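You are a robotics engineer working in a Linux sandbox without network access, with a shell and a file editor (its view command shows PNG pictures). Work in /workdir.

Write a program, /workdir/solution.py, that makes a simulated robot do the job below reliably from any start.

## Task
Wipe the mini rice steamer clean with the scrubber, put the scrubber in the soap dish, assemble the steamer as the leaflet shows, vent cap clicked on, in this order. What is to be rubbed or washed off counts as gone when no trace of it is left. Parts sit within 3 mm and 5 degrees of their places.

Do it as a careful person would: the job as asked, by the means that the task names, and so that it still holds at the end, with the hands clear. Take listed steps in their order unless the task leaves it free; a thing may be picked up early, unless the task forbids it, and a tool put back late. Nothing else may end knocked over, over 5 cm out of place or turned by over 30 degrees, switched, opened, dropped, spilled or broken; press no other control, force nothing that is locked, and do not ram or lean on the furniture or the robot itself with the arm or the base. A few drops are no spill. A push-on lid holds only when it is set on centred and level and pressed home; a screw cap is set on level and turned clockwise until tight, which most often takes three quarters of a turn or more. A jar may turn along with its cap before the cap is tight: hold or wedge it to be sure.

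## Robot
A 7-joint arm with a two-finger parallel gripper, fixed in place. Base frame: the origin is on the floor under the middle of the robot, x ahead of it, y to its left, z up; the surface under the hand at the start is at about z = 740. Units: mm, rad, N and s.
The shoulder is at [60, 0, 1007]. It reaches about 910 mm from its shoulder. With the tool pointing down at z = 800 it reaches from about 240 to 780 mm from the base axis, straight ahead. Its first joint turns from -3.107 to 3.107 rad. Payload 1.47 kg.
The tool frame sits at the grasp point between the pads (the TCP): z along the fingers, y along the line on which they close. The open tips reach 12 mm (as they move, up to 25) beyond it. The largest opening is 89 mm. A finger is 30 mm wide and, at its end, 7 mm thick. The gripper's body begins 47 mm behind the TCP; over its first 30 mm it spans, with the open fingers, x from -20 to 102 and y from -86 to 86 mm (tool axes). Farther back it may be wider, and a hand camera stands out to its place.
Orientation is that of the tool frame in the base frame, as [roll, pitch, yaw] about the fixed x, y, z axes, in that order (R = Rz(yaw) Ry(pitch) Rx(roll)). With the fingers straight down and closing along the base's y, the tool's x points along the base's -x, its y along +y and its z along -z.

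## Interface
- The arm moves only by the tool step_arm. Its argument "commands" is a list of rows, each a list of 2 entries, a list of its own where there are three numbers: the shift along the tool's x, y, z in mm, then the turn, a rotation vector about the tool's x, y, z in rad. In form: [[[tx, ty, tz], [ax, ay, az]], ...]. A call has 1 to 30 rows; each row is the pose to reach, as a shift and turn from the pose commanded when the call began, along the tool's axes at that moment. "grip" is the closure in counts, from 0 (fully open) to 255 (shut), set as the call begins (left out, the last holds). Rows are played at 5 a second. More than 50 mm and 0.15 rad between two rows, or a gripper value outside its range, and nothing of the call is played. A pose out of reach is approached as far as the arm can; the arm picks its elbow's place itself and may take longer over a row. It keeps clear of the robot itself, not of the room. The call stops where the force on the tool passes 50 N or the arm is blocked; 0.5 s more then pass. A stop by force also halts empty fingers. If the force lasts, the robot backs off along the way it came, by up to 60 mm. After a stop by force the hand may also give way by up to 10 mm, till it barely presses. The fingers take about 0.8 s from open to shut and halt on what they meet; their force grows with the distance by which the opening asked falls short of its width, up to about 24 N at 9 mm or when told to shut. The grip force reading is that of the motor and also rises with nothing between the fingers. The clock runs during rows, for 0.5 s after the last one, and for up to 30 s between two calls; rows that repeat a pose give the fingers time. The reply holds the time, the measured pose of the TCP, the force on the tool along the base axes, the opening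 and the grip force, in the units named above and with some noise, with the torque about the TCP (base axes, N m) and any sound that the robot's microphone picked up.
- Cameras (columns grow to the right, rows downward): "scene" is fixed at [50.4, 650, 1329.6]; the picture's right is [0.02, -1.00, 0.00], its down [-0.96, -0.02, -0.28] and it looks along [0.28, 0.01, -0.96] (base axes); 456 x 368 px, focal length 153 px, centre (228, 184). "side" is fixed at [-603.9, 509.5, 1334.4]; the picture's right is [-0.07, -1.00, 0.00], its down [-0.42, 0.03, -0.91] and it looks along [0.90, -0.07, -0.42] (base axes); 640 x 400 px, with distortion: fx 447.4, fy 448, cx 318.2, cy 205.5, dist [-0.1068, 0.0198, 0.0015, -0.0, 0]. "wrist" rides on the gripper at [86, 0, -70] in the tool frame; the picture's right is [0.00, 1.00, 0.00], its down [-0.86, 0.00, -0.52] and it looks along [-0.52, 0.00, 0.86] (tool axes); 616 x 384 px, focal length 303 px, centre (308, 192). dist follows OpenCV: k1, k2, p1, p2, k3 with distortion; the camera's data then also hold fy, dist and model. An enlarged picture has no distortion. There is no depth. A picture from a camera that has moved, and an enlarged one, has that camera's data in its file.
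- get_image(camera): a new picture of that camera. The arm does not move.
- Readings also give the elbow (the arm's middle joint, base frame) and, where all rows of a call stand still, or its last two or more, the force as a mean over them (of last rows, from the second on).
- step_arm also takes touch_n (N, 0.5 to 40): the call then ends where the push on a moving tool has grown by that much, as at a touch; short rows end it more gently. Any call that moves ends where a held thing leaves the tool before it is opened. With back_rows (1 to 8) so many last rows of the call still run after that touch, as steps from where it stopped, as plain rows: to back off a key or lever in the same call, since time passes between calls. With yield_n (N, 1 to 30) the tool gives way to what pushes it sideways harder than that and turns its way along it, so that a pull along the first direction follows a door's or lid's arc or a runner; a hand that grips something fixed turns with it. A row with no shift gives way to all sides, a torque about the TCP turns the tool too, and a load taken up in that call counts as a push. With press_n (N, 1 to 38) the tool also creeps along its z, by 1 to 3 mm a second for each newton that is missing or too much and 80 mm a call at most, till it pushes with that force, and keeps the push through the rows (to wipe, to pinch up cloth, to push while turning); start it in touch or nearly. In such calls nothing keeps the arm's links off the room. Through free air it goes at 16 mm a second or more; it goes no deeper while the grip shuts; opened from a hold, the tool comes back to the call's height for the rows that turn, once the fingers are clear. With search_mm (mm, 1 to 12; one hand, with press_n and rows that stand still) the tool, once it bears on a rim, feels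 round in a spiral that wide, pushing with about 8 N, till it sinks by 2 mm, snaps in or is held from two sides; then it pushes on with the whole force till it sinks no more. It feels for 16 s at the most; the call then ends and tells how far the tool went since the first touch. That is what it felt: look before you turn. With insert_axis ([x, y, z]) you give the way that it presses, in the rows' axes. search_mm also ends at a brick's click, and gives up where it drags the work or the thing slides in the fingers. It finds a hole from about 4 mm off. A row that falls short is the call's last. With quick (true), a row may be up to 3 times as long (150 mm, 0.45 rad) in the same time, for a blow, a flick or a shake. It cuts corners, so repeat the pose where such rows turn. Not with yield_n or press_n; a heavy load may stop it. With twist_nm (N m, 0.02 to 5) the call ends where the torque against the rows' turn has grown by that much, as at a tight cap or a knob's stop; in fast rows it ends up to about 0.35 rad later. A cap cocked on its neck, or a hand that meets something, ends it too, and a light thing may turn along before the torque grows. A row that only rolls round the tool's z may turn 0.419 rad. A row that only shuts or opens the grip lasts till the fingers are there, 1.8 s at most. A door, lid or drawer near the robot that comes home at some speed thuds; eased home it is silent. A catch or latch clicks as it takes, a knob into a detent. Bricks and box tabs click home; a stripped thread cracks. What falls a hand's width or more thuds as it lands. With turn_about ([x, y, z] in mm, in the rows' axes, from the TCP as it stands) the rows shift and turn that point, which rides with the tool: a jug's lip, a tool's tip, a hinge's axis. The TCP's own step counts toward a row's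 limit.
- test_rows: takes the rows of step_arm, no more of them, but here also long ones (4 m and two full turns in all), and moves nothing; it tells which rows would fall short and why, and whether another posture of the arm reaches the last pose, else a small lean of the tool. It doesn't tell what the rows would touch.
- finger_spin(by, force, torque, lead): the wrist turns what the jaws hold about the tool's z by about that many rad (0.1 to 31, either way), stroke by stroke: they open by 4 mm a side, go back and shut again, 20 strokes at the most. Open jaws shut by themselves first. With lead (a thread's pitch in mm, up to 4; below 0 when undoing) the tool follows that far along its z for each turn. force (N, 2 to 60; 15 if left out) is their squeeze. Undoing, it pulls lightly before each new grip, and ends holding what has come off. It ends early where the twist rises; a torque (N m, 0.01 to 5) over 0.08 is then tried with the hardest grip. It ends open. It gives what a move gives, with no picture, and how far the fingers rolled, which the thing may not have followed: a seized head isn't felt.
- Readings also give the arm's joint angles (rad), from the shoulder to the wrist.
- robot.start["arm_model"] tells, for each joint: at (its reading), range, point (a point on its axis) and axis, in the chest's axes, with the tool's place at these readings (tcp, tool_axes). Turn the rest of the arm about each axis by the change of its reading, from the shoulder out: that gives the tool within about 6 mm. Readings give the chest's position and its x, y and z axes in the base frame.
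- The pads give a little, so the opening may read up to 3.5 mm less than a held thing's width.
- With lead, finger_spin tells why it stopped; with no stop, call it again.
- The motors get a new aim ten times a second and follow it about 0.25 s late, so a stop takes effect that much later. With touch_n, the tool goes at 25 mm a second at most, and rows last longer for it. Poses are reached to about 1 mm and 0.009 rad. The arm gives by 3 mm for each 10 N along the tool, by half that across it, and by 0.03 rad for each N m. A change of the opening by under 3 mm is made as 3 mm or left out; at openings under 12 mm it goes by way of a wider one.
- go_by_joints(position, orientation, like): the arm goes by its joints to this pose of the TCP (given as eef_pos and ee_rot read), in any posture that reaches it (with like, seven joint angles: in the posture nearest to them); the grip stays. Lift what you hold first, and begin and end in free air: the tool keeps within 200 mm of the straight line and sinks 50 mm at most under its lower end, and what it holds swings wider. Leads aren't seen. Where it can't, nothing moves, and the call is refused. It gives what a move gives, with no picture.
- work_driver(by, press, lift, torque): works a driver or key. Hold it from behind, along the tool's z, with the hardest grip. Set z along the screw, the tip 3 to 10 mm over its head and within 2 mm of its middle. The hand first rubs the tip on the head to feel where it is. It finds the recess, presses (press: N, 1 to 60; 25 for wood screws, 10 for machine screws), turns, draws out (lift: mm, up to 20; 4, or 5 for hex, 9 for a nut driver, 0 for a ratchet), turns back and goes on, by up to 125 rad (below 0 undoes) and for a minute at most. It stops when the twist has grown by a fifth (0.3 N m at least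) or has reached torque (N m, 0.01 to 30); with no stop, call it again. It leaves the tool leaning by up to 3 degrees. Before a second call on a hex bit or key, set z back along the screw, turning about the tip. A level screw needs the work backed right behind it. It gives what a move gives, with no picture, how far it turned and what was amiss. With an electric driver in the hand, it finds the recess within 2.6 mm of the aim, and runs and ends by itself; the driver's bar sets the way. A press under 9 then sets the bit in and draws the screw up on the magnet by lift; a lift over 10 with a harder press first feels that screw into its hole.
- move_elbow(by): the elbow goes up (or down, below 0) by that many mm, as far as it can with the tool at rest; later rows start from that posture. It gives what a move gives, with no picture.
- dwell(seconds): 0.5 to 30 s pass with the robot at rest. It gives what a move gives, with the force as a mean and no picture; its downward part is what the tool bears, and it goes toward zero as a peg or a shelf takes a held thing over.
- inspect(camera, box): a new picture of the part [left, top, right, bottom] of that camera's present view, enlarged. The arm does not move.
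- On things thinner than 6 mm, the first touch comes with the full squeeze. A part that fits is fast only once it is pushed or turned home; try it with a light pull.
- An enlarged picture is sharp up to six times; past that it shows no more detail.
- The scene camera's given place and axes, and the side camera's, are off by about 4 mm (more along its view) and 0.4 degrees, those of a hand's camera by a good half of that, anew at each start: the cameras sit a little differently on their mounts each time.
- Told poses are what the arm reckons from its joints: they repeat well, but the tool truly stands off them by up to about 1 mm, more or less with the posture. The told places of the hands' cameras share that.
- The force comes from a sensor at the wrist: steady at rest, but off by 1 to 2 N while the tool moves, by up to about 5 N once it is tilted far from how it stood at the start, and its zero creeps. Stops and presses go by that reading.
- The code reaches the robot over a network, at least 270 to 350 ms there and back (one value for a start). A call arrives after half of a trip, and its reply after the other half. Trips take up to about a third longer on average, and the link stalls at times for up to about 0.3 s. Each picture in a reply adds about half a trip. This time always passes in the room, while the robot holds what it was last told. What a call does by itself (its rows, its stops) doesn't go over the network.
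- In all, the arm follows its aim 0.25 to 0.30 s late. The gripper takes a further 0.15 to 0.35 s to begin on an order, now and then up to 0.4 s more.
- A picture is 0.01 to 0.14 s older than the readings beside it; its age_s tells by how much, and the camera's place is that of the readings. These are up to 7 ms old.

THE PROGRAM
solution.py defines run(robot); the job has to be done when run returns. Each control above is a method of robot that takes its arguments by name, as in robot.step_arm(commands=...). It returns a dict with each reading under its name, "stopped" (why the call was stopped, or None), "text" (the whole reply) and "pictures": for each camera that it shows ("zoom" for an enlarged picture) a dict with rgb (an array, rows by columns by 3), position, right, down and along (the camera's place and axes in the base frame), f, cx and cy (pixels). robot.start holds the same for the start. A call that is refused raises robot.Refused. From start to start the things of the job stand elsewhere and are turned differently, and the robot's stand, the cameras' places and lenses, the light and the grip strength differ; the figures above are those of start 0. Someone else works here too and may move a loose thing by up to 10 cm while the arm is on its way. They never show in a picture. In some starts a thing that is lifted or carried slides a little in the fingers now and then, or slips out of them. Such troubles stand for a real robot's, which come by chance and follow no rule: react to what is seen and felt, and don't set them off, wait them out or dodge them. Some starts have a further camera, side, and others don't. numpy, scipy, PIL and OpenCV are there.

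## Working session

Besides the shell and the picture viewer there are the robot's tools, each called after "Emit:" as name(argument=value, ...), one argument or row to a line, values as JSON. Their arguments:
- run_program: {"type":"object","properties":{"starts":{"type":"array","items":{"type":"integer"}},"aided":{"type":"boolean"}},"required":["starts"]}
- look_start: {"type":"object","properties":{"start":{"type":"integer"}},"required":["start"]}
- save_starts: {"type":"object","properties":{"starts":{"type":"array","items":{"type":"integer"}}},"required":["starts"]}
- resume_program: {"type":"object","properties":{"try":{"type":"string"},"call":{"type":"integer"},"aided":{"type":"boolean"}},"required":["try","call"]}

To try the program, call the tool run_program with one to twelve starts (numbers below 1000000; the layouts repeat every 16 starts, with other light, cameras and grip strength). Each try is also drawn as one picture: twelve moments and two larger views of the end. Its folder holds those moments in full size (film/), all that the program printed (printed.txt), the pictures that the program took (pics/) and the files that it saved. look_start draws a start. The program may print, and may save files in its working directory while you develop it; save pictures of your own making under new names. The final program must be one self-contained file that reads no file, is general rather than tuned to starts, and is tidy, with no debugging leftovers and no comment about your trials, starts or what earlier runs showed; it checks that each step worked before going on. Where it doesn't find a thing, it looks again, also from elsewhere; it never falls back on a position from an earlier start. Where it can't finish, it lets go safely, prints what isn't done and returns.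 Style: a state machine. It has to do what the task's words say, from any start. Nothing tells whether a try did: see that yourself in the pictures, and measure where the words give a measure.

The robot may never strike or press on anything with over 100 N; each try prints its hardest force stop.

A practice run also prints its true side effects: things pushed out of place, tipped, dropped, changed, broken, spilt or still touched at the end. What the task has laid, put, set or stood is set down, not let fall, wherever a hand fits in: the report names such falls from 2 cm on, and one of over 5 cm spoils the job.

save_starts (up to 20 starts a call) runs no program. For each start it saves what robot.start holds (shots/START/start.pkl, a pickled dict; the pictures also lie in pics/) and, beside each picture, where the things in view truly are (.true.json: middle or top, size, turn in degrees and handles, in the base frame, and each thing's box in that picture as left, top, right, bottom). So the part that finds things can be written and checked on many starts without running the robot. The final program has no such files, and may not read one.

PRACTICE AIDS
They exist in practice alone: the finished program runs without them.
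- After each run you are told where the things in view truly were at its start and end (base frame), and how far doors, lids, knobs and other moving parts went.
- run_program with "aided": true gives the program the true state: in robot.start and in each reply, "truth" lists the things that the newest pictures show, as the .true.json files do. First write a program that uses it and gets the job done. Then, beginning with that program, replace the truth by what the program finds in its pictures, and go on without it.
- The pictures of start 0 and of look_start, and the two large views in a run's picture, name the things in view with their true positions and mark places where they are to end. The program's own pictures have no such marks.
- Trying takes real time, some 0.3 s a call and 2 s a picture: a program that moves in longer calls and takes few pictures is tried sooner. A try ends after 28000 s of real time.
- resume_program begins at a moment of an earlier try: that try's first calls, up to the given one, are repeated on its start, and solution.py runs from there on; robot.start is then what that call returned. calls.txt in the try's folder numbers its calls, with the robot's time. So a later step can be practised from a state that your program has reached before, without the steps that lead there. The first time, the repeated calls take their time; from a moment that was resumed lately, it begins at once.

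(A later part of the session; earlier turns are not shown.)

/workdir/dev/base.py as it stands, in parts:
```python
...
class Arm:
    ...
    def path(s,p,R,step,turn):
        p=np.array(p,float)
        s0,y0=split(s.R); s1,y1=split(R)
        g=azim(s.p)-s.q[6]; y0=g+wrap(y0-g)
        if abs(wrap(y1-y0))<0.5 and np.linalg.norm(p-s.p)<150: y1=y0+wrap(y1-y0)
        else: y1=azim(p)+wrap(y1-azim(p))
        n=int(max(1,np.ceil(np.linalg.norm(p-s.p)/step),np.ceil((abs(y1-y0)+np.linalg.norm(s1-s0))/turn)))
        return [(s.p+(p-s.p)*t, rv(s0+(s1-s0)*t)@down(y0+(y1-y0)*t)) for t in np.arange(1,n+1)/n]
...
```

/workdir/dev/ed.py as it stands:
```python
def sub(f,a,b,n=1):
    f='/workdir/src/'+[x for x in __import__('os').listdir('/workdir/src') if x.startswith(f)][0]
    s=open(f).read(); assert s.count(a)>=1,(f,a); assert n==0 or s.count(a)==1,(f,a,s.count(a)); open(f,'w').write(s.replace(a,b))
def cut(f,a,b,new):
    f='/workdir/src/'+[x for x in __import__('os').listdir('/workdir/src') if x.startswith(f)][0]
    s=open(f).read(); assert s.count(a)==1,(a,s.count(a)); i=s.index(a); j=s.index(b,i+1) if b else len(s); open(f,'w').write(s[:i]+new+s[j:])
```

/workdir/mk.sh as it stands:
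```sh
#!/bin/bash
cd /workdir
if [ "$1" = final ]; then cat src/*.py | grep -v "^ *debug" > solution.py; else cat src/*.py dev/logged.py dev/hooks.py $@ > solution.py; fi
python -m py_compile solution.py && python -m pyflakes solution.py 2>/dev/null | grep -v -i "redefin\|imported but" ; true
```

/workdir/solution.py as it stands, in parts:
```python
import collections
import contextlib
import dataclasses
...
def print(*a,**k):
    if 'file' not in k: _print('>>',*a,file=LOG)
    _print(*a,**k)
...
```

```bash
cd /workdir && cat > /tmp/e.py <<'EOF'
import sys; sys.path.insert(0,'dev')
from ed import *
sub('10','import collections\n','''"""Wipes the mini rice steamer, puts the scrubber in the soap dish and assembles the steamer.

Every thing is found by fitting its shape to pictures from the wrist's camera. Each part is
measured again before it is taken, while it is held and after it is let go, and it is lowered
by touch. The steps are the states of Job, at the end of this file.
"""

import collections
''')
EOF
python /tmp/e.py; ./mk.sh final; awk 'length>110{print FILENAME": "FNR": "length}' solution.py; python -m pyflakes solution.py; wc -l solution.py; python - <<'EOF'
import ast,re
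s=open('/workdir/solution.py').read(); t=ast.parse(s)
names=set()
for n in ast.walk(t):
    if isinstance(n,(ast.FunctionDef,ast.ClassDef)): names.add(n.name)
    if isinstance(n,ast.Attribute) and isinstance(n.ctx,ast.Store): names.add(n.attr)
    if isinstance(n,ast.Name) and isinstance(n.ctx,ast.Store): names.add(n.id)
    if isinstance(n,ast.arg): names.add(n.arg)
for n in sorted(names):
    c=len(re.findall(r'\b'+n+r'\b',s))
    if c<2: print('once:',n)
EOF
sed -n '/^class State/,$p' solution.py
```

```text
solution.py: 128: 113
solution.py: 326: 112
solution.py: 923: 112
solution.py: 1211: 113
solution.py: 1221: 111
solution.py: 1392: 115
solution.py: 1494: 118
solution.py: 1673: 116
1724 solution.py
class State(enum.Enum):
    """Each state is carried out by the Job's method of that name, which gives the next one."""
    SURVEY = 'survey'
    CHOOSE = 'choose'
    SEARCH = 'search'
    RELOCATE = 'relocate'
    PICK = 'pick'
    WIPE = 'wipe'
    SET_DOWN = 'set_down'
    PLACE = 'place'
    PUSH = 'push'
    CHECK = 'check'
    STRAIGHTEN = 'straighten'
    RECOVER = 'recover'
    GIVE_UP = 'give_up'
    DONE = 'done'


SHAPES = [STEAMER, LID, POT, BASKET, RING, DISH, SCRUBBER, PADDLE, HOLDER, CUP, CAP, VALVE]
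STRAIGHT_DOWN = 0.54  # the lean of the hand at which its camera looks straight down
MOST_SETBACKS = 16    # for each part
# What is tried, one after another, for a part that does not go into its place
NUDGES = [(0, 0, 0), (0, 0, 0), (1.5, 0, 0), (-1.5, 0, 0), (0, 1.5, 0), (0, -1.5, 0)]


def tray_points(picture, chain, z):
    """The middle between the two trays and the middle of each, as a fixed camera shows them."""
    view = View(picture, camera_pose(picture))
    points = np.stack(np.meshgrid(np.arange(-150, 900, 8), np.arange(-900, 900, 8), [z]), axis=-1).reshape(-1, 3)
    reach = np.linalg.norm((points - chain.shoulder)[:, :2], axis=1)
    points = points[view.shows(points) & (reach > 200) & (reach < 900)]
    red, _, blue = view.sample(view.project(points)[0][None])[0].T
    points = points[blue > 1.5 * red + 5]
    if len(points) < 200:
        return [chain.shoulder * [1, 1, 0] + 500 * level(azimuth) + UP * z for azimuth in (0.4, 1.1, -0.3)]
    axes = np.linalg.svd(points - points.mean(axis=0), full_matrices=False)[2]
    points = points @ axes.T
    side = points[:, 0] > np.percentile(points[:, 0], (2, 98)).mean()
    ends = [np.percentile(tray, (3, 97), axis=0).mean(axis=0) @ axes for tray in (points[side], points[~side])]
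    return [(ends[0] + ends[1]) / 2, *ends]


def stains(view, plate):
    """The points of the plate, in its own frame, that are redder than the metal."""
    grid = np.stack(np.meshgrid(*[np.arange(-60, 61.0)] * 2, [0]), axis=-1)[:, :, 0]
    radii = np.linalg.norm(grid, axis=2, keepdims=True)
    points = apply(plate, grid * np.minimum(1, (PLATE_RADIUS - 3) / np.maximum(radii, 1)))
    rgb = cv2.blur(view.sample(view.project(points)[0]), (3, 3))
    redness = np.log((rgb[..., 0] + 5) / (rgb[..., 2] + 5))
    stained = (redness > np.median(redness) + 0.2) | (redness > median_filter(redness, 21) + 0.04)
    stained &= radii[..., 0] < PLATE_RADIUS - 3
    stained &= rgb[..., 0] > 0.93 * median_filter(rgb[..., 0], 9)  # not the dark groove in the plate
    return grid[stained][view.shows(points[stained], 5)]


def strokes(spots):
    """A path for the scrubber over spots of the plate. It goes to and fro along y, the way
    in which the pads hold it most firmly, and advances slowly along x."""
    middle = (spots.max(axis=0) + spots.min(axis=0)) / 2
    half_x, half_y, _ = np.maximum(np.ptp(spots, axis=0) / 2 - [10, 5, 0], [2, 13, 0])
    share = np.linspace(0, 1, 30 * max(3, int(half_x * half_y / 200)))
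    path = middle + np.c_[half_x * (2 * share - 1),
                          half_y * np.sin(share * len(share) * 9 / half_y), 0 * share]
    return path * np.minimum(1, 38 / np.maximum(np.linalg.norm(path, axis=1, keepdims=True), 1))


class Job:
    def __init__(self, robot):
        self.robot, self.arm = robot, Arm(robot)
        self.camera, self.world = Camera(robot, self.arm), World(self.arm.chain)
        self.lookouts = tray_points(robot.start['pictures']['scene'], self.arm.chain, self.world.table_z)
        self.part = None       # the part that is being dealt with
        self.held = None       # its pose in the tool's frame, while it is in the hand
        self.taken = None      # the same, as it was at first
        self.origin = None     # its pose before it was picked up
        self.pauses = []       # the free places for a change of grip, where it needs one
        self.last_seen = {}    # where the things that have gone missing were
        self.in_doubt = None   # the steamer or the dish, where it may have been moved
        self.straightenings = 8  # that are left for a leaning part
        self.stain = None      # the points of the plate that were dirty at first
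        self.rounds = 0        # of rubbing
        self.clean = False
        self.setbacks, self.misses = collections.Counter(), collections.Counter()

    def run(self, state=State.SURVEY):
        while state is not State.DONE:
            try:
                state = getattr(self, state.value)()
            except (Trouble, self.robot.Refused) as trouble:
                print(f'{state.value} ({self.part.shape.name if self.part else "start"}): {trouble}')
                self.setbacks[self.part] += 1
                state = State.RECOVER
            if state is not State.DONE and self.setbacks[self.part] > MOST_SETBACKS:
                state = State.GIVE_UP

    # ----- getting about

    def way_up(self, tool):
        """Poses from a given one to one from which the hand and its load pass over everything.
        While they rise, they draw in toward the robot only as far as the reach demands."""
        chain, points, lifted = self.arm.chain, hand(round(self.arm.gap)).points, backed
        if self.held is not None:
            points, lifted = np.vstack([points, apply(self.held, self.part.shape.points)]), raised
        height = self.world.top() + 35 - apply(tool, points)[:, 2].min()
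        way, count = [tool], int(np.ceil(height / 20))
        for _ in range(count):
            way.append(chain.drawn_in(lifted(way[-1], height / count), 0.02, 40))
        end = way[-1][:3, 3]
        perch = shifted(way[-1], level(chain.azimuth(end)) * min(0, 620 - chain.radius(end)))
        perch = chain.drawn_in(perch, 0.15, 300)
        return way + line(way[-1], perch, 30) * bool(distance(way[-1], perch) > 3)

    def rise(self):
        way = self.way_up(self.arm.tool)
        if distance(way[0], way[-1]) > 5:
            self.arm.follow(way[1:])

    def go_to(self, tool):
        if np.linalg.norm((tool - self.arm.tool)[:2, 3]) > 30 or angle_between(tool, self.arm.tool) > 0.25:
            self.rise()
            *way, perch = self.way_up(tool)
            self.arm.swing_to(perch)
            if way:
                self.arm.follow(line(self.arm.tool, way.pop(), 35) + way[::-1])
        if distance(self.arm.tool, tool) > 2 or angle_between(tool, self.arm.tool) > 0.01:
            self.arm.move(tool)

    def go_look(self, point, away, ways):
        """Points the camera at a point in the first of the ways (yaw, lean) that is in reach."""
        for turn, lean in ways:
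            tool = self.camera.aim(point, away, self.arm.chain.azimuth(point) + turn, lean)
            if self.arm.chain.posture(tool, 0.08) is not None:
                self.go_to(tool)
                return True
        return False

    # ----- finding things

    def look_for(self, shapes, points):
        """Looks down on one point after another till the shapes have been found."""
        for point in points:
            missing = [shape for shape in shapes if shape not in self.world.poses]
            if missing and self.go_look(point, 420, [(0, STRAIGHT_DOWN), (0, 0.27), (0, 0)]):
                view = self.camera.wide(self.world.others(), balance=True)
                for shape in missing:
                    z = self.world.table_z + 2 * (shape not in (STEAMER, DISH))  # parts may be on a tray
                    fits = [found for found in detect(shape, view, z)
                            if self.world.clearance(shape, found.pose) > -4]
                    if fits:
                        self.world.poses[shape] = max(fits, key=lambda found: found.share).pose
                        view.screens.append((shape, self.world.poses[shape]))
        return all(shape in self.world.poses for shape in shapes)

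    def further_lookouts(self):
        outward = level(self.arm.chain.azimuth(self.lookouts[0]))
        return [point + outward * by for by in (-130, 130) for point in self.lookouts]

    def calibrate(self):
        """Looks at the steamer from several sides, to place both it and the camera."""
        guess, views = self.world.poses.pop(STEAMER), []
        for way in (-1.57, STRAIGHT_DOWN), (-1.75, 0), (1.75, 0), (0, STRAIGHT_DOWN):
            if self.go_look(apply(guess, UP * DECK_Z), 230, [way]):
                views.append(self.camera.wide())
        if len(views) > 2:
            guess = fit_resting(STEAMER, guess, views[-1], 8).pose
            found = self.camera.calibrate(STEAMER, guess, views)
            if found.good(0.8):
                self.world.poses[STEAMER], self.world.table_z = found.pose, found.pose[2, 3]
                return
        raise Trouble('the steamer does not show clearly')

    def lose(self, shape, why):
        self.last_seen[shape] = apply(self.world.poses.pop(shape), shape.middle)
        raise Trouble(f'the {shape.name} {why}')

    def give_back(self, why):
        self.pauses = [(0, self.origin)]
        raise Trouble(why)

    def picture_of(self, shape, where, margin):
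        screens = self.world.others(shape)
        if self.held is not None and shape is not self.part.shape:
            screens.append((self.part.shape, self.arm.tool @ self.held))
        return self.camera.close_up(apply(where, shape.points), margin, screens)

    def measure_held(self):
        """Finds how the part sits in the fingers now, and tells how far it has slid."""
        self.arm.rest()
        if not self.grips():
            raise Trouble('it has slipped out of the fingers')
        part, tool = self.part, self.arm.tool
        pinch = np.array([0, 0, fingertip(self.arm.gap) - part.depth])
        guess, pads = tool @ self.held, tool @ pose(pinch)
        view = self.picture_of(part.shape, guess, 15 + 100 * part.sag)
        found = None
        for reach, pitches in (14, [0]), (24, np.arange(-5, 6) * 0.06):
            guesses = [pads @ pose(turn=(sag, pitch, 0)) @ inverse(pads) @ guess
                       for sag in np.arange(-part.sag, part.sag + 0.01, 0.05) for pitch in pitches]
            guesses = [guess] + scan(part.shape, guesses, view, reach, tool[:3, [0, 2]].T)[:3]
            other = best_fit(part.shape, guesses, view, (4, 0.5, 4, part.sag / 2 + 0.015, 0.03, 0.015), pads)
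            if found is None or other.good(found.share + 0.12, 15):
                found = other
            if found.good(0.8, 15):
                break
        if not found.good(0.5, 15):
            self.give_back('it does not show clearly in the hand')
        self.held = inverse(tool) @ found.pose
        if (apply(self.held @ inverse(self.taken), pinch) - pinch)[2] > 13:
            self.give_back('it has slid too far')
        return np.linalg.norm(apply(found.pose, part.shape.points) - apply(guess, part.shape.points), axis=1).max()

    def measure_base(self, shape, spread):
        """Finds again the thing that is to take the part."""
        guess = self.world.poses[shape]
        found = fit(shape, guess, [self.picture_of(shape, guess, 10)],
                    (spread, spread, 0.4, 0, 0, spread / 100 if shape.symmetry else 0), 2 * spread)
        if found.good(0.5):
            self.world.update(shape, found.pose)
        elif found.count > 15 and found.share < 0.35:
            self.in_doubt = root_of(shape)
            raise Trouble(f'the {shape.name} is no longer where it was')

    # ----- handling

    def grips(self):
        return abs(self.arm.gap - self.part.width) < 6

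    def lower(self, goal, force):
        """Lowers the held part till it touches; tells how far over the goal that is."""
        self.arm.slide(raised(goal, -6) @ inverse(self.held), 3, touch_n=force)
        if not self.grips():
            raise Trouble('it has slipped out of the fingers')
        return (self.arm.tool @ self.held - goal)[2, 3]

    def let_go(self):
        arm, part = self.arm, self.part
        self.world.poses[part.shape] = arm.tool @ self.held
        dip = abs(arm.tool[2, 1]) * part.spare / 2  # of the lower finger as it opens
        if part.drop and dip > 2:
            arm.move(raised(arm.tool, dip))
        self.held = None
        arm.set_gap(part.width + part.spare)

    def carry_on(self):
        """The state that comes next for the part in the hand."""
        if self.pauses or self.in_doubt:
            return State.SET_DOWN
        return State.WIPE if self.part.shape is SCRUBBER and not self.clean else State.PLACE

    def nearest_seat(self):
        part, world = self.part, self.world
        return min((world.poses[part.base] @ seat for seat in world.seats(part)),
                   key=lambda seat: angle_between(seat, world.poses[part.shape]))

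    # ----- the states

    def survey(self):
        if not self.look_for([STEAMER], self.lookouts + self.further_lookouts()):
            raise Trouble('the steamer is not to be seen')
        self.calibrate()
        self.look_for(SHAPES, self.lookouts + self.further_lookouts())
        self.world.note_area()
        return State.CHOOSE

    def choose(self):
        to_do = [part for part in PARTS if part not in self.world.placed]
        if not to_do:
            self.rise()
            print('The steamer is clean and assembled.')
            return State.DONE
        self.part = to_do[0]
        if self.part.shape not in self.world.poses or self.part.base not in self.world.poses:
            return State.SEARCH
        return State.RELOCATE if self.in_doubt else State.PICK

    def search(self):
        wanted = [shape for shape in (self.part.shape, self.part.base) if shape not in self.world.poses]
        points = [self.last_seen[shape] for shape in wanted if shape in self.last_seen]
        aside = 50 * level(2.4 * self.setbacks[self.part])
        self.arm.set_gap(Arm.OPEN)
        points += [point + aside for point in self.lookouts + self.further_lookouts()]
        if not self.look_for(wanted, points):
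            raise Trouble('not to be seen')
        return State.CHOOSE

    def relocate(self):
        """Finds the steamer, with all that sits on it, or the dish near where it was."""
        root = self.in_doubt
        whole, guess = self.world.assembly(root), self.world.poses[root]
        self.arm.set_gap(Arm.OPEN)
        for way in (0, STRAIGHT_DOWN), (-1.2, 0.27), (1.2, 0.27), (0, 0):
            if self.go_look(apply(guess, UP * whole.height), 330, [way]):
                view = self.camera.wide()
                fits = [fit_resting(whole, where, view, 16) for where in scan(
                    whole, [turned(whole, guess, yaw) for yaw in (0, 0.4, -0.4)], view, 110)]
                found = max(fits, key=lambda found: found.share)
                on_table = raised(found.pose, (guess - found.pose)[2, 3])
                found = fit(whole, on_table, [view], (2, 2, 0, 0, 0, 0.02), 2)
                if found.good(0.7):
                    self.world.update(root, found.pose)
                    self.in_doubt = None
                    return State.CHOOSE
        raise Trouble(f'the {root.name} is not to be seen')

    def pick(self):
        part, arm, world = self.part, self.arm, self.world
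        shape, where = part.shape, world.poses[part.shape]
        tool, self.pauses = world.plan(part)
        if tool is None:
            self.lose(shape, 'cannot be taken where it is')
        grasp = inverse(where) @ tool
        over = apply(where, shape.points)[:, 2].max() + 12 - apply(tool, hand(round(part.opening)).points)[:, 2].min()

        arm.set_gap(part.opening)
        self.go_to(backed(tool, 100))
        far = self.picture_of(shape, where, 20)
        turns = bool(shape.symmetry)
        first = fit(shape, where, [far], (6, 6, 2.5, 0, 0, 0.1 * turns), 6)
        if not first.good(0.6):
            self.lose(shape, 'is no longer where it was')
        arm.move(backed(first.pose @ grasp, over))
        near = self.picture_of(shape, first.pose, 10)
        spread = (2, 2, 1.5, 0, 0, 0.03 * turns)
        second = fit(shape, first.pose, [near], spread, 3)
        if not second.good(0.55):
            self.lose(shape, 'is no longer where it was')
        if distance(first.pose, second.pose) < 3:
            second = fit(shape, second.pose, [far, near], spread, 1.5)
        world.poses[shape] = where = second.pose
        if apply(where, shape.points)[:, 2].min() < world.table_z + 12:
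            self.origin = where
            if tilt_of(where) < 0.1:
                world.vacated[shape] = where[:3, 3]

        tool = where @ grasp
        arm.align(backed(tool, over))
        if not arm.slide(tool, 4, touch_n=5):
            if distance(arm.tool, tool) > 3:
                world.shunned.append(tool)
                self.lose(shape, 'is in the way of the fingers')
            arm.move(backed(arm.tool, 1.5))
        arm.set_gap(0)
        if not self.grips():
            world.shunned.append(tool)
            self.lose(shape, 'is not between the fingers')
        self.held = self.taken = inverse(arm.tool) @ world.poses.pop(shape)
        arm.move(raised(arm.tool, 30), 10)
        self.measure_held()
        self.rise()
        return self.carry_on()

    def wipe(self):
        """One look at the plate, and one round of rubbing unless it has come clean."""
        steamer = self.world.poses[STEAMER]
        yaw = self.arm.chain.azimuth(steamer[:3, 3])
        plate = upright(apply(steamer, UP * PLATE_Z), yaw)
        self.go_to(tool_pose(apply(plate, (-85, 80, 310)), yaw, lean_toward(yaw, 0.18)))
        self.measure_base(STEAMER, 2.5)
        plate[:3, 3] = apply(self.world.poses[STEAMER], UP * PLATE_Z)
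        spots = stains(self.camera.close_up(apply(plate, circle(PLATE_RADIUS, 0)), 8,
                                            [(SCRUBBER, self.arm.tool @ self.held)]), plate)
        if self.rounds >= 2 and len(spots) < 4:
            self.clean = True
            return self.carry_on()
        if self.rounds >= 4 + self.setbacks[self.part]:
            raise Trouble('the stain does not come off')
        if self.stain is None:
            self.stain = spots if len(spots) > 50 else circle(PLATE_RADIUS, 0)
        path = strokes(np.vstack([self.stain, spots]))

        def hand_at(point):
            tool = tool_pose((0, 0, 0), yaw)
            tool = pose(turn=swing((tool @ self.held)[:3, 2], UP)) @ tool
            return shifted(tool, apply(plate, point) - (tool @ self.held)[:3, 3])

        self.go_to(raised(hand_at(path[0]), 100))
        self.measure_held()
        self.arm.move(raised(hand_at(path[0]), 100))
        self.arm.slide(raised(hand_at(path[0]), 12), 5, touch_n=6)
        if abs(self.lower(hand_at(path[0]) @ self.held, 3)) > 10:
            raise Trouble('it does not reach the plate')
        for first in range(0, len(path), 30):
            height = (self.arm.tool - hand_at(path[0]))[2, 3]
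            if not self.arm.play([raised(hand_at(point), height) for point in path[first:first + 30]],
                                 press_n=6):
                raise Trouble('it is caught on something')
        self.rounds += 1
        self.arm.move(raised(self.arm.tool, 25), 10)
        return State.WIPE

    def set_down(self):
        """Sets the part down on the table, to take it again in another way or later."""
        cost, goal = self.world.best_pause(self.part, self.held, self.pauses)
        if cost == np.inf:
            goal = self.origin
        self.go_to(raised(goal, 50) @ inverse(self.held))
        leeway = 35
        with contextlib.suppress(Trouble):  # where it does not show, the touch alone has to do
            self.measure_held()
            leeway = 12
        self.arm.move(raised(goal, leeway + 3) @ inverse(self.held))
        if self.lower(goal, 3) > leeway:
            raise Trouble('something is in the way')
        self.let_go()
        self.world.poses[self.part.shape] = goal
        self.setbacks[self.part] += 1
        return State.CHOOSE

    def place(self):
        part, arm, world = self.part, self.arm, self.world
        cost, seat = world.best_seat(part, self.held)
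        if cost == np.inf:
            self.give_back('its place is out of reach with this grip')

        def over_seat(height):
            return raised(world.poses[part.base] @ seat, height) @ inverse(self.held)

        hover = part.hover
        while hover > part.entry + 10 and arm.chain.posture(over_seat(hover), 0.04) is None:
            hover -= 4
        self.go_to(over_seat(hover))
        self.measure_base(part.base, 2.5)
        self.measure_held()
        for _ in range(3):
            arm.move(over_seat(part.entry + 6), 10)
            if self.measure_held() < 2.5:
                break
        self.measure_base(part.base, 0.7)
        aside = apply(upright((0, 0, 0), lean_and_yaw(arm.tool)[1]), NUDGES[self.misses[part] % len(NUDGES)])
        aside -= part.creep * (world.poses[part.base] @ seat)[:3, 1]
        arm.align(shifted(over_seat(part.entry + 6), aside))
        arm.sounds.clear()
        goal = shifted(world.poses[part.base] @ seat, aside)
        short = self.lower(goal, 4)
        if short < -3.5:  # it has been pushed up between the pads
            self.measure_held()
            short = (arm.tool @ self.held - goal)[2, 3]
            if short > 2:
                short = self.lower(goal, 4)
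        if not -4.5 < short < part.drop + 4:
            self.misses[part] += 1
            self.in_doubt = None if self.misses[part] % 4 else root_of(part.base)
            raise Trouble('it does not go into its place')
        self.let_go()
        return State.PUSH if part.clicks else State.STRAIGHTEN if part.leans else State.CHECK

    def push(self):
        """Presses on the part with shut fingers, ever harder, till it is heard to snap home."""
        part, arm = self.part, self.arm
        top = apply(self.world.poses[part.shape], UP * part.shape.height)
        tool = tool_pose(top + UP * fingertip(0), lean_and_yaw(arm.tool)[1])
        arm.move(raised(arm.tool, 28))
        arm.set_gap(12)
        arm.move(raised(tool, 8))
        arm.align(raised(tool, 8))
        arm.slide(raised(tool, -5), 2, touch_n=3)
        for force in (12, 20, 28, 36):
            arm.play([arm.tool] * 8, press_n=force)
            if re.search('snap|click', ' '.join(arm.sounds)):
                self.world.placed.append(part)
                arm.move(raised(tool, 10))
                return State.CHOOSE
        raise Trouble('it does not click')

    def check(self):
        part, world, shape, seat = self.part, self.world, self.part.shape, self.nearest_seat()
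        leans = (0, 0.035, -0.035, 0.07, -0.07) if part.leans else (0,)
        guesses = [seat @ pose(turn=(0, lean, 0)) for lean in leans]
        spread = (2, 2, 2, 0.03, 0.03, 0.03 * bool(shape.symmetry))
        self.arm.move(backed(self.arm.tool, 55))
        found = best_fit(shape, guesses, self.picture_of(shape, seat, 15), spread)
        for turn in 0, 1.2, -1.2:
            if not found.good() and self.go_look(apply(seat, shape.middle), 270, [(turn, 0.27), (turn, 0)]):
                found = best_fit(shape, guesses, self.picture_of(shape, seat, 15), spread)
        if not found.good():
            self.lose(shape, 'is not to be seen in its place')
        away = apply(found.pose, shape.middle) - apply(seat, shape.middle)
        aside = np.linalg.norm(away[:2])
        world.poses[shape] = found.pose
        if part.leans and 1.8 < aside < 8 and self.straightenings > 0:
            return State.STRAIGHTEN
        if aside > part.play or abs(away[2]) > 3 or angle_between(seat, found.pose) > 0.085:
            raise Trouble('it does not sit right')
        world.poses[shape] = shifted(seat, away)
        world.placed.append(part)
        return State.CHOOSE

    def straighten(self):
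        """Shuts the pads on the flat sides of a part that leans in its place."""
        arm, shape, seat, gap = self.arm, self.part.shape, self.nearest_seat(), 40
        tools = [tool_pose(apply(seat, UP * (shape.height - 10)), yaw_of(seat) + side * PI / 2) for side in (1, -1)]
        cost, tool = cheapest([(self.world.cost(tool, gap, 50, shape), tool) for tool in tools])
        self.straightenings = self.straightenings - 1 if cost < np.inf else 0
        if cost == np.inf:
            return State.CHECK
        self.go_to(raised(tool, 50))
        arm.set_gap(gap)
        if not arm.slide(tool, 4, touch_n=4):
            raise Trouble('it is in the way of the fingers')
        arm.rest()
        arm.align(tool)
        arm.set_gap(0)
        arm.set_gap(arm.gap + 3.3)  # it comes to rest while it cannot yet tip
        arm.set_gap(gap)
        return State.CHECK

    def recover(self):
        arm, part, world = self.arm, self.part, self.world
        arm.rest()
        if self.held is not None and self.grips():
            return self.carry_on()
        lost, self.held = self.held, None
        if part is not None:
            arm.set_gap(max(arm.gap, part.width + part.spare))
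        if lost is not None:
            where = arm.tool @ lost
            self.last_seen[part.shape] = np.r_[where[:2, 3], world.table_z]
            to_seat = (world.poses[part.base] @ part.seat - where)[:3, 3]
            if np.linalg.norm(to_seat[:2]) < 15:  # it may have fallen into its place
                world.poses[part.shape] = raised(where, to_seat[2])
                if not part.clicks:
                    return State.CHECK
        self.rise()
        return State.SURVEY if world.area is None else State.CHOOSE

    def give_up(self):
        """Puts back what is in the hand, and draws the hand clear."""
        with contextlib.suppress(Trouble, self.robot.Refused):
            if self.held is not None and self.grips():
                self.go_to(raised(self.origin, 25) @ inverse(self.held))
                self.lower(raised(self.origin, -10), 3)
        with contextlib.suppress(Trouble, self.robot.Refused):
            self.arm.set_gap(self.arm.gap + 12)
            self.held = None
            self.rise()
        left = [f'placing the {part.shape.name}' for part in PARTS if part not in self.world.placed]
        print('Not done:', ', '.join(['wiping the steamer'] * (not self.clean) + left))
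        return State.DONE


def run(robot):
    Job(robot).run()
python3.13: No module named pyflakes
```

```bash
cd /workdir && grep -h "heard" runs/02[015]*/log.txt | sed "s/.*step_arm \({[^}]*}\).*heard/\1 heard/" | cut -c1-110 | sort | uniq -c; grep -h -A12 "== push" runs/025_start41/log.txt | cut -c1-200
```

```text
      2 {'commands': 4, 'grip': 112} heard: snap
      3 {'commands': 7, 'touch_n': 3} heard: snap | stopped in row 6: the force on the tool changed by as much as was 
      1 {'commands': 7, 'touch_n': 3} heard: snap | stopped in row 7: the force on the tool changed by as much as was 
     20 {'commands': 8, 'press_n': 12} heard: snap
== push vent cap call 291
  292 551s step_arm {'commands': 1} [437.4, 461.8, 963.3] F [-0.4, -0.1, -0.7] M [-0.01, -0.06, 0.01] gap 49.5 gf 0.1   
  293 553s step_arm {'commands': 4, 'grip': 221} [437.6, 462.2, 964.4] F [0.2, 0.1, -0.1] M [-0.03, 0.02, 0.01] gap 12.1 gf 0.0   
  294 554s step_arm {'commands': 1} [437.7, 461.8, 960.8] F [0.1, 0.2, -0.1] M [-0.04, 0.02, 0.01] gap 12.1 gf 0.1   
  295 555s step_arm {'commands': 1} [438.2, 463.2, 961.8] F [0.1, -0.1, -0.3] M [0.01, 0.01, 0.0] gap 12.1 gf 0.1   
  296 557s dwell {'seconds': 0.5} [438.2, 463.3, 961.7] F [0.2, 0.1, -0.3] M [-0.02, 0.02, 0.01] gap 12.1 gf 0.1   
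  297 558s step_arm {'commands': 1} [438.0, 461.8, 961.7] F [0.2, 0.0, -0.3] M [0.0, 0.02, 0.01] gap 12.1 gf 0.0   
  298 559s dwell {'seconds': 0.5} [438.0, 461.9, 961.8] F [0.2, 0.1, -0.3] M [-0.03, 0.03, 0.01] gap 12.1 gf 0.0   
  299 561s step_arm {'commands': 7, 'touch_n': 3} [437.7, 463.1, 954.2] F [-0.1, -0.3, 0.4] M [0.04, -0.01, 0.01] gap 12.1 gf 0.0 q [ 1.03  0.45 -0.18  1.48  0.08  1.22 -0.22] STOP stopped in row 7: t
  300 564s step_arm {'commands': 8, 'press_n': 12} [437.4, 462.8, 952.8] F [-2.5, -3.1, 13.0] M [-0.23, 0.22, 0.01] gap 12.1 gf 0.2   heard: snap
  301 565s step_arm {'commands': 1} [437.5, 462.1, 954.9] F [0.1, -0.3, 0.0] M [0.03, 0.02, 0.01] gap 12.1 gf 0.1   
  302 566s step_arm {'commands': 1} [438.1, 462.1, 963.9] F [0.3, 0.3, -0.2] M [-0.05, 0.06, 0.01] gap 12.1 gf 0.0   
== choose vent cap call 302
```

```bash
cd /workdir && ls && ls src dev && cat mk.sh && wc -l src/*.py solution.py
```

```text
__pycache__
dev
log.txt
mk.sh
pics
runs
shots
solution.py
src
start0
v
dev:
b1.py
b2.py
b3.py
base.py
c1.py
c2.py
dg.py
drop.py
e1.py
e2.py
e3.py
e4.py
ed.py
h1.py
hooks.py
job.py
k1.py
k2.py
k3.py
k4.py
k5.py
kin.py
lg.sh
logged.py
m1.py
m2.py
m3.py
m4.py
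m5.py
m6.py
m7.py
meas.py
mont.py
ov.py
p1.py
p2.py
p3.py
p4.py
s9.py
vt.py
x.py

src:
10_geometry.py
20_shapes.py
30_vision.py
40_arm.py
50_plan.py
60_job.py
#!/bin/bash
cd /workdir
if [ "$1" = final ]; then cat src/*.py | grep -v "^ *debug" > solution.py; else cat src/*.py dev/logged.py dev/hooks.py $@ > solution.py; fi
python -m py_compile solution.py && python -m pyflakes solution.py 2>/dev/null | grep -v -i "redefin\|imported but" ; true
   130 src/10_geometry.py
   237 src/20_shapes.py
   328 src/30_vision.py
   246 src/40_arm.py
   237 src/50_plan.py
   549 src/60_job.py
  1724 solution.py
  3451 total
```

```bash
cd /workdir && sed -n 1,420p solution.py
```

```text
"""Wipes the mini rice steamer, puts the scrubber in the soap dish and assembles the steamer.

Every thing is found by fitting its shape to pictures from the wrist's camera. Each part is
measured again before it is taken, while it is held and after it is let go, and it is lowered
by touch. The steps are the states of Job, at the end of this file.
"""

import collections
import contextlib
import dataclasses
import enum
import functools
import itertools
import re

import cv2
import numpy as np
from scipy.ndimage import median_filter
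from scipy.spatial import ConvexHull
from scipy.spatial.transform import Rotation

# ---------------------------------------------------------------------------------------
# Geometry. Lengths are in mm, angles in rad, and a pose is a 4 x 4 matrix.
# ---------------------------------------------------------------------------------------

PI = np.pi
UP = np.array([0.0, 0.0, 1.0])


def wrap(angle):
    return (angle + PI) % (2 * PI) - PI


def unit(v):
    return v / np.maximum(np.linalg.norm(v, axis=-1, keepdims=True), 1e-9)


def heading(v):
    return np.arctan2(v[1], v[0])


def level(angle):
    """The level unit vector with that heading."""
    return np.array([np.cos(angle), np.sin(angle), 0.0])


def pose(position=(0, 0, 0), turn=(0, 0, 0)):
    T = np.eye(4)
    T[:3, :3] = Rotation.from_rotvec(turn).as_matrix()
    T[:3, 3] = position
    return T


def upright(position, yaw=0.0):
    return pose(position, UP * yaw)


def inverse(T):
    out = np.eye(4)
    out[:3, :3] = T[:3, :3].T
    out[:3, 3] = -T[:3, :3].T @ T[:3, 3]
    return out


def apply(T, points):
    return np.asarray(points, float) @ T[:3, :3].T + T[:3, 3]


def turn_of(T):
    return Rotation.from_matrix(T[:3, :3]).as_rotvec()


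def shifted(T, by):
    return pose(by) @ T


def raised(T, by):
    return shifted(T, UP * by)


def backed(tool, by):
    """The tool's pose raised within the plane of its pads."""
    way = UP - tool[:3, 1] * tool[2, 1]
    return shifted(tool, way * by / way[2])


def yaw_of(T):
    return heading(T[:3, 0])


def tilt_of(T):
    return np.arccos(np.clip(T[2, 2], -1, 1))


def swing(a, b):
    """The shortest turn that takes the unit vector a to b."""
    axis = np.cross(a, b)
    return unit(axis) * np.arctan2(np.linalg.norm(axis), a @ b)


def tool_pose(position, yaw, lean=(0, 0, 0)):
    """Fingers down and the camera's side toward yaw, then turned by the level vector lean."""
    return pose(position, lean) @ pose(turn=UP * yaw) @ pose(turn=(PI, 0, 0))


def lean_and_yaw(tool):
    lean = swing(-UP, tool[:3, 2])
    return lean, yaw_of(pose(turn=-lean) @ tool)


def lean_toward(direction, angle):
    """The lean that points the fingers toward that heading by that angle."""
    return np.cross(level(direction), UP) * angle


def distance(a, b):
    return np.linalg.norm(a[:3, 3] - b[:3, 3])


def angle_between(a, b):
    return np.linalg.norm(turn_of(inverse(a) @ b))


def line(start, end, step):
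    """Poses that lead straight from one pose to another, step mm apart at most."""
    shift, turn = end[:3, 3] - start[:3, 3], turn_of(inverse(start) @ end)
    count = int(max(np.linalg.norm(shift) / step, np.linalg.norm(turn) / 0.09)) + 1
    return [shifted(start, shift * share) @ pose(turn=turn * share) for share in np.arange(1, count + 1) / count]


# ---------------------------------------------------------------------------------------
# The shapes of the things. Each has its origin in the middle of its foot, z up.
# ---------------------------------------------------------------------------------------

def circle(radius, z, at=(0, 0)):
    angles = np.linspace(0, 2 * PI, 72 if radius > 30 else 36, endpoint=False)
    return np.c_[at[0] + radius * np.cos(angles), at[1] + radius * np.sin(angles),
                 np.full(len(angles), z)]


def lathe(*profile, at=(0, 0)):
    """The points of a round body, from its (radius, z) pairs."""
    return np.vstack([circle(radius, z, at) for radius, z in profile])


def rectangle(x0, x1, y0, y1, z):
    return np.array([[x0, y0, z], [x1, y0, z], [x1, y1, z], [x0, y1, z]], float)


def block(x0, x1, y0, y1, z0, z1):
    return np.vstack([rectangle(x0, x1, y0, y1, z0), rectangle(x0, x1, y0, y1, z1)])


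def rounded(half_x, half_y, radius, z):
    points = circle(radius, z)
    quadrant = np.sign(np.roll(points, -1, 0) + points)[:, :2]
    points[:, :2] += quadrant * [half_x - radius, half_y - radius]
    return points


def slab(half_outline, thickness):
    """A flat upright piece, from the (y, z) pairs of half of its outline."""
    return np.array([[x * thickness / 2, side * y, z] for y, z in half_outline
                     for side in (1, -1) for x in (1, -1)])


def ball(centre, radius):
    rings = [(radius * np.cos(a), radius * np.sin(a)) for a in np.radians(range(-75, 90, 30))]
    return lathe(*rings)[::3] + centre


class Solid:
    """A convex body. If opaque it hides what lies behind it; if outlined its outline shows."""

    def __init__(self, *points, outlined=True, opaque=True):
        points = np.vstack(points)
        hull = ConvexHull(points)
        self.points, self.faces = points[hull.vertices], points[hull.simplices]
        self.planes = np.unique(hull.equations.round(4), axis=0)
        self.outlined, self.opaque = outlined, opaque

    def hides(self, points, eye, margin):
        """Which points cannot be seen from eye, with the body grown by margin."""
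        if not self.opaque:
            return np.zeros(len(points), bool)
        a = points @ self.planes[:, :3].T + self.planes[:, 3] - margin
        b = self.planes[:, :3] @ eye + self.planes[:, 3] - margin
        t = a / np.where(np.abs(a - b) < 1e-9, 1e-9, a - b)
        enter = np.where(a > b, t, 0).max(axis=1)
        leave = np.where(a < b, t, 1).min(axis=1)
        return np.maximum(enter, 0) < np.minimum(leave, 1)

    def distances(self, points):
        return (points @ self.planes[:, :3].T + self.planes[:, 3]).max(axis=1)

    def skin(self):
        """Points all over the surface, some 6 mm apart."""
        a, b, c = self.faces.transpose(1, 0, 2)
        areas = np.linalg.norm(np.cross(b - a, c - a), axis=1) / 2
        chance = np.random.default_rng(0)
        chosen = chance.choice(len(areas), int(areas.sum() / 36), p=areas / areas.sum())
        weights = chance.dirichlet(np.ones(3), len(chosen))
        return np.vstack([self.points, np.einsum('nk,nkx->nx', weights, self.faces[chosen])])


def bulk(*points):
    """A body whose outline is too soft or too faint to go by."""
    return Solid(*points, outlined=False)


def wall(inner, outer, z0, z1):
    """A ring wall, in convex pieces."""
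    rings = [circle(radius, z)[::6] for radius in (inner / np.cos(PI / 12), outer) for z in (z0, z1)]
    return [bulk(*[ring[[i - 1, i]] for ring in rings]) for i in range(12)]


class Rim:
    """A sharp closed edge. With a window, it shows only through that other loop; with near,
    only on the side toward the camera. bright is 1 or -1 where its inner side is the brighter
    or the darker one."""

    def __init__(self, points, bright=0, window=None, near=False):
        self.points, self.bright, self.window, self.near = points, bright, window, near


class Shape:
    """spots: for each colour, points that show it. symmetry: how often the shape repeats in a
    turn (0: round). shade: what a change of brightness counts at its edges, beside one of hue.
    hollow: the radius of the opening in its top. lies: whether it rests on its side."""

    def __init__(self, name, solids, rims=(), spots=None, symmetry=0, shade=0.5, hollow=0, lies=False):
        self.name, self.solids, self.rims, self.hollow = name, solids, rims, hollow
        self.spots = {colour: np.array(points, float) for colour, points in (spots or {}).items()}
        self.symmetry, self.shade = symmetry, shade
        self.points = np.vstack([solid.points for solid in solids])
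        self.radius = np.hypot(self.points[:, 0], self.points[:, 1]).max()
        self.height = self.points[:, 2].max()
        self.size = max(self.radius, self.height / 2)
        self.middle = UP * self.height / 2
        rest = pose(turn=(0, lies * PI / 2, 0)) @ pose(-self.middle)
        self.rest = raised(rest, -apply(rest, self.points)[:, 2].min())

    def skin(self):
        points = np.vstack([solid.skin() for solid in self.solids if solid.opaque])
        return points[np.hypot(points[:, 0], points[:, 1]) >= self.hollow]


DECK_Z, PLATE_Z = 120.5, 45.2
WELL_RADIUS, PLATE_RADIUS = 69.5, 55.8

# The steamer's x points to the pocket for the drip cup, its y to the fork for the lid's tab.
STEAMER = Shape(
    'steamer',
    [bulk(lathe((80, 6), (91, 30), (91, DECK_Z - 1))),
     bulk(block(89, 124.3, -29.8, 29.8, 55.5, 78.7)),
     bulk(block(-30, 30, -99, -85, 25, 85)),
     Solid(block(-118.5, -94, -19.5, 19.5, 53.3, 55.5)),
     Solid(block(-102.3, -98.9, -10.8, 10.8, 55.5, 87.9), rectangle(-101.5, -100.5, -6.2, 6.2, 96.1)),
     bulk(block(-18.5, -13, 93.3, 106, 112, 138)), bulk(block(13, 18.5, 93.3, 106, 112, 138))],
    [Rim(circle(WELL_RADIUS, DECK_Z), -1), Rim(circle(91.7, 126.1)),
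     Rim(rectangle(-18.5, -15.9, 93.3, 106, 143.2), 1), Rim(rectangle(15.9, 18.5, 93.3, 106, 143.2), 1),
     Rim(rectangle(94.1, 121.7, -27, 27, 78.7), -1), Rim(rectangle(85, 124.3, -29.8, 29.8, 78.7), 1)],
    {'cream': circle(79, DECK_Z)[::6], 'dark': circle(64, DECK_Z)[::6]},
    symmetry=1, shade=0.8, hollow=WELL_RADIUS)

SCRUBBER = Shape(
    'scrubber',
    [Solid(lathe((8, 86.5), (11.8, 91.9), (11.8, 124.6), (8.1, 129.3))),
     Solid(lathe((8, 26), (8, 87.5))),
     Solid(lathe((22.7, 0), (22.9, 13), (22.9, 18.7), (8, 30)))],
    spots={'green': [(0, 0, z) for z in (35, 65, 100, 115, 128)]}, shade=0.25)

DISH = Shape(
    'soap dish', [Solid(rounded(52.5, 32.1, 16.5, 0), rounded(55, 35.1, 16.5, 12.4))],
    spots={'yellow': [(x, y, 6) for x in (-40, 0, 40) for y in (-20, 20)]}, symmetry=2, shade=0.2)

POT = Shape(
    'pot', [bulk(lathe((58, 0), (67, 9), (67, 84))), Solid(lathe((73.6, 84.1), (73.6, 86.4)))],
    [Rim(circle(64.8, 86.4), -1)],
    {'dark': lathe((69, 86.4), (50, 86.4), (25, 86.4))[::9]}, shade=0.8, hollow=64.8)

BASKET = Shape(
    'basket', [Solid(lathe((72.8, 31.9), (72.8, 34.4))), bulk(lathe((50, 0), (62, 32)))],
    [Rim(circle(60.4, 34.4), -1), Rim(circle(7.9, 34.4), 1)],
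    {'white': np.vstack([circle(66.5, 34.4)[::6], [(0, 0, 34.4)]])}, shade=0.8, hollow=60.4)

RING = Shape(
    'sealing ring',
    [Solid(lathe((83.7, 0), (85.4, 1.7), (85.4, 14.4), (83.7, 16.1)), opaque=False),
     *wall(77, 84.5, 1, 15)],
    [Rim(circle(76.2, 14), window=circle(76.3, 1.8)), Rim(circle(76.2, 1.8), window=circle(76.3, 14))],
    {'orange': circle(80.8, 14)[::6]}, shade=0.2)

# The lid's y points to its tab.
SOCKET, HANDLE_Y = (0, 41.9), -16.4
LID = Shape(
    'lid',
    [Solid(lathe((92, 5.2), (91.7, 15.5), (89, 20.2), (82, 24), (70, 27), (40, 30.5), (5, 31.5))),
     Solid(block(-11.6, 11.6, 88, 105.2, 5.8, 12.8)),
     Solid(*[ball((side * x, HANDLE_Y, z), 6.8) for x, z in ((24, 56.5), (31, 49), (34.5, 32))
             for side in (1, -1)]),
     bulk(lathe((14.3, 28), (14.3, 40.3), at=SOCKET))],
    [Rim(circle(11.5, 40.6, SOCKET), -1), Rim(circle(14.3, 40.6, SOCKET), 1)],
    {'cream': lathe((80, 24), (58, 28))[::6]}, symmetry=1, shade=0.7)

VALVE = Shape(
    'valve', [Solid(lathe((7.8, 0), (9.22, 1.4), (9.22, 19.3), (7.9, 20.6)))],
    spots={'red': [(0, 0, 10), (3, 0, 18), (-3, 0, 18)]}, shade=0.2)

CAP = Shape(
    'vent cap', [Solid(lathe((18.9, 0), (18.9, 26.6)))], [Rim(circle(18.9, 26.6))],
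    {'grey': circle(15, 26.6)[::6]})

CUP = Shape(
    'drip cup', [Solid(rounded(11.3, 25.1, 4.4, 1), rounded(10, 23, 4.4, 0), rounded(12.9, 25.8, 4.4, 47.8))],
    [Rim(rounded(11.2, 24.1, 2.7, 47.8), -1, near=True), Rim(rounded(12.8, 25.7, 4.4, 47.8), 1, near=True)],
    {'teal': [(0, y, z) for y in (-16, 0, 16) for z in (15, 32)]}, symmetry=2, shade=0.3)

# The holder's x points to its channel, which takes the steamer's rail.
HOLDER = Shape(
    'paddle holder',
    [Solid(block(-11.7, 3.15, -29.8, 29.8, 0.2, 54.9)),
     bulk(block(3.15, 11.1, 12.2, 14.9, 0.2, 54.9)), Solid(block(8.3, 11.1, 5.5, 14.9, 0.2, 54.9)),
     bulk(block(3.15, 11.1, -14.9, -12.2, 0.2, 54.9)), Solid(block(8.3, 11.1, -14.9, -5.5, 0.2, 54.9))],
    [Rim(rectangle(-8.7, 0.4, -27, 27, 54.9), -1), Rim(rectangle(-11.7, 3.15, -29.8, 29.8, 54.9), 1, near=True),
     Rim(rectangle(8.3, 11.1, 5.5, 14.9, 54.9), 1, near=True),
     Rim(rectangle(8.3, 11.1, -14.9, -5.5, 54.9), 1, near=True)],
    {'slate': [(-4, y, z) for y in (-20, 0, 20) for z in (30, 52)]}, symmetry=1, shade=0.7)

# The paddle stands on the tip of its blade, as it does in the holder.
PADDLE = Shape(
    'paddle',
    [Solid(slab([(13.7, 0.5), (17.6, 2.3), (21.3, 5.8), (24.7, 10), (24.7, 57.6), (8, 74.6)], 4.9)),
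     Solid(slab([(8, 71.9), (9.7, 151.6), (8.2, 156.6), (4.7, 159.6)], 9.5),
           slab([(6.2, 71.9), (7.9, 149.8), (6.4, 154.8), (2.9, 157.8)], 13.2))],
    spots={'white': [(0, 0, 15), (0, 14, 35), (0, -14, 35)] + [(0, 0, z) for z in (55, 90, 120, 148)]},
    symmetry=2, lies=True)


def fingertip(gap):
    """How far the fingers reach beyond the TCP at an opening."""
    return 25 - 13 * (max(gap - 15, 0) / 74) ** 2.3


@functools.cache
def hand(gap, whole=True):
    """The gripper in the tool's frame, or its fingers alone."""
    tip, y = fingertip(gap), gap / 2
    knuckle_y, knuckle_z = 53 + 0.39 * gap, -35 - 0.38 * gap
    solids = []
    for side in ([1, 1, 1], [1, -1, 1]):
        solids += [
            bulk(block(-15, 15, y, y + 6.5, tip - 42, tip) * side),
            bulk(rectangle(-15, 15, y + 1, y + 12.5, tip - 10) * side,
                 rectangle(-15, 15, y + 1, y + 14, tip - 30) * side),
            bulk(rectangle(-15, 15, y + 1, y + 14, tip - 30) * side,
                 block(-15, 15, y + 2, y + 22, tip - 50, tip - 38) * side),
            bulk(rectangle(-9, 9, y + 2, y + 22, tip - 38) * side, rectangle(-9, 9, 20, 50, -75) * side,
                 block(-9, 9, knuckle_y - 5, knuckle_y, knuckle_z - 8, knuckle_z + 5) * side)]
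    if whole:
        solids += [bulk(rectangle(-24, 24, -51, 51, -47), block(-45, 45, -60, 60, -260, -160)),
                   bulk(block(-54, -25, -18, 18, -122, -80)),
                   bulk(block(72, 108, -14, 14, -100, -60), rectangle(30, 40, -5, 5, -130))]
    return Shape('hand', solids)


# ---------------------------------------------------------------------------------------
# Seeing: a shape's edges are projected into a picture and drawn onto the edges there.
# ---------------------------------------------------------------------------------------

# log(red / green), log(blue / green), the spread round them, the least and most brightness
COLOURS = {
    'green': (-0.65, -0.52, 0.35, 30, 999), 'yellow': (0.16, -0.90, 0.35, 70, 999),
    'orange': (0.64, -0.45, 0.38, 60, 999), 'red': (0.95, -0.04, 0.42, 45, 999),
    'teal': (-0.40, 0.18, 0.17, 45, 200), 'cream': (0.04, -0.15, 0.09, 115, 999),
    'white': (0.00, -0.06, 0.08, 110, 999), 'grey': (-0.04, 0.01, 0.12, 55, 190),
    'slate': (-0.04, 0.02, 0.16, 15, 190), 'dark': (0.00, -0.03, 0.20, 0, 105),
    'blue': (-0.38, 0.46, 0.22, 35, 999), 'wood': (0.15, -0.32, 0.13, 45, 999)}


def hues(rgb):
    log = np.log(rgb + 5)
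    return np.stack([log[..., 0] - log[..., 1], log[..., 2] - log[..., 1]], axis=-1)


def likeness(rgb, colour):
    """From 0 to 1: how well each pixel matches the named colour."""
    red, blue, spread, dimmest, brightest = COLOURS[colour]
    away = np.linalg.norm(hues(rgb) - np.float32([red, blue]), axis=-1) / spread
    value = rgb.max(axis=-1)
    return np.clip(2.2 - 1.7 * away, 0, 1) * (value >= dimmest) * (value <= brightest)


def white_balance(rgb):
    """Gains for red, green and blue that give the table its usual colour."""
    rgb = cv2.blur(rgb.astype(np.float32), (5, 5))
    seen, wood = hues(rgb)[rgb.max(axis=-1) > 50], np.array(COLOURS['wood'][:2])
    found = wood
    for within in (0.22, 0.12, 0.08):
        near = np.linalg.norm(seen - found, axis=1) < within
        if near.mean() > 0.05:
            found = np.median(seen[near], axis=0)
    red, blue = np.exp(wood - found)
    return np.float32([red, 1, blue])


class View:
    """A picture, its camera's pose, and the (shape, pose) pairs known to be in the way."""

    def __init__(self, picture, camera, gains=1.0, screens=()):
        self.rgb = cv2.GaussianBlur(picture['rgb'].astype(np.float32), (0, 0), 0.8) * gains
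        self.camera, self.screens = camera, list(screens)
        self.focal = picture['f']
        self.centre = np.array([picture['cx'], picture['cy']]) - 0.5

    def project(self, points):
        local = apply(inverse(self.camera), points)
        depth = np.maximum(local[..., 2], 1.0)
        return local[..., :2] / depth[..., None] * self.focal + self.centre, depth
```

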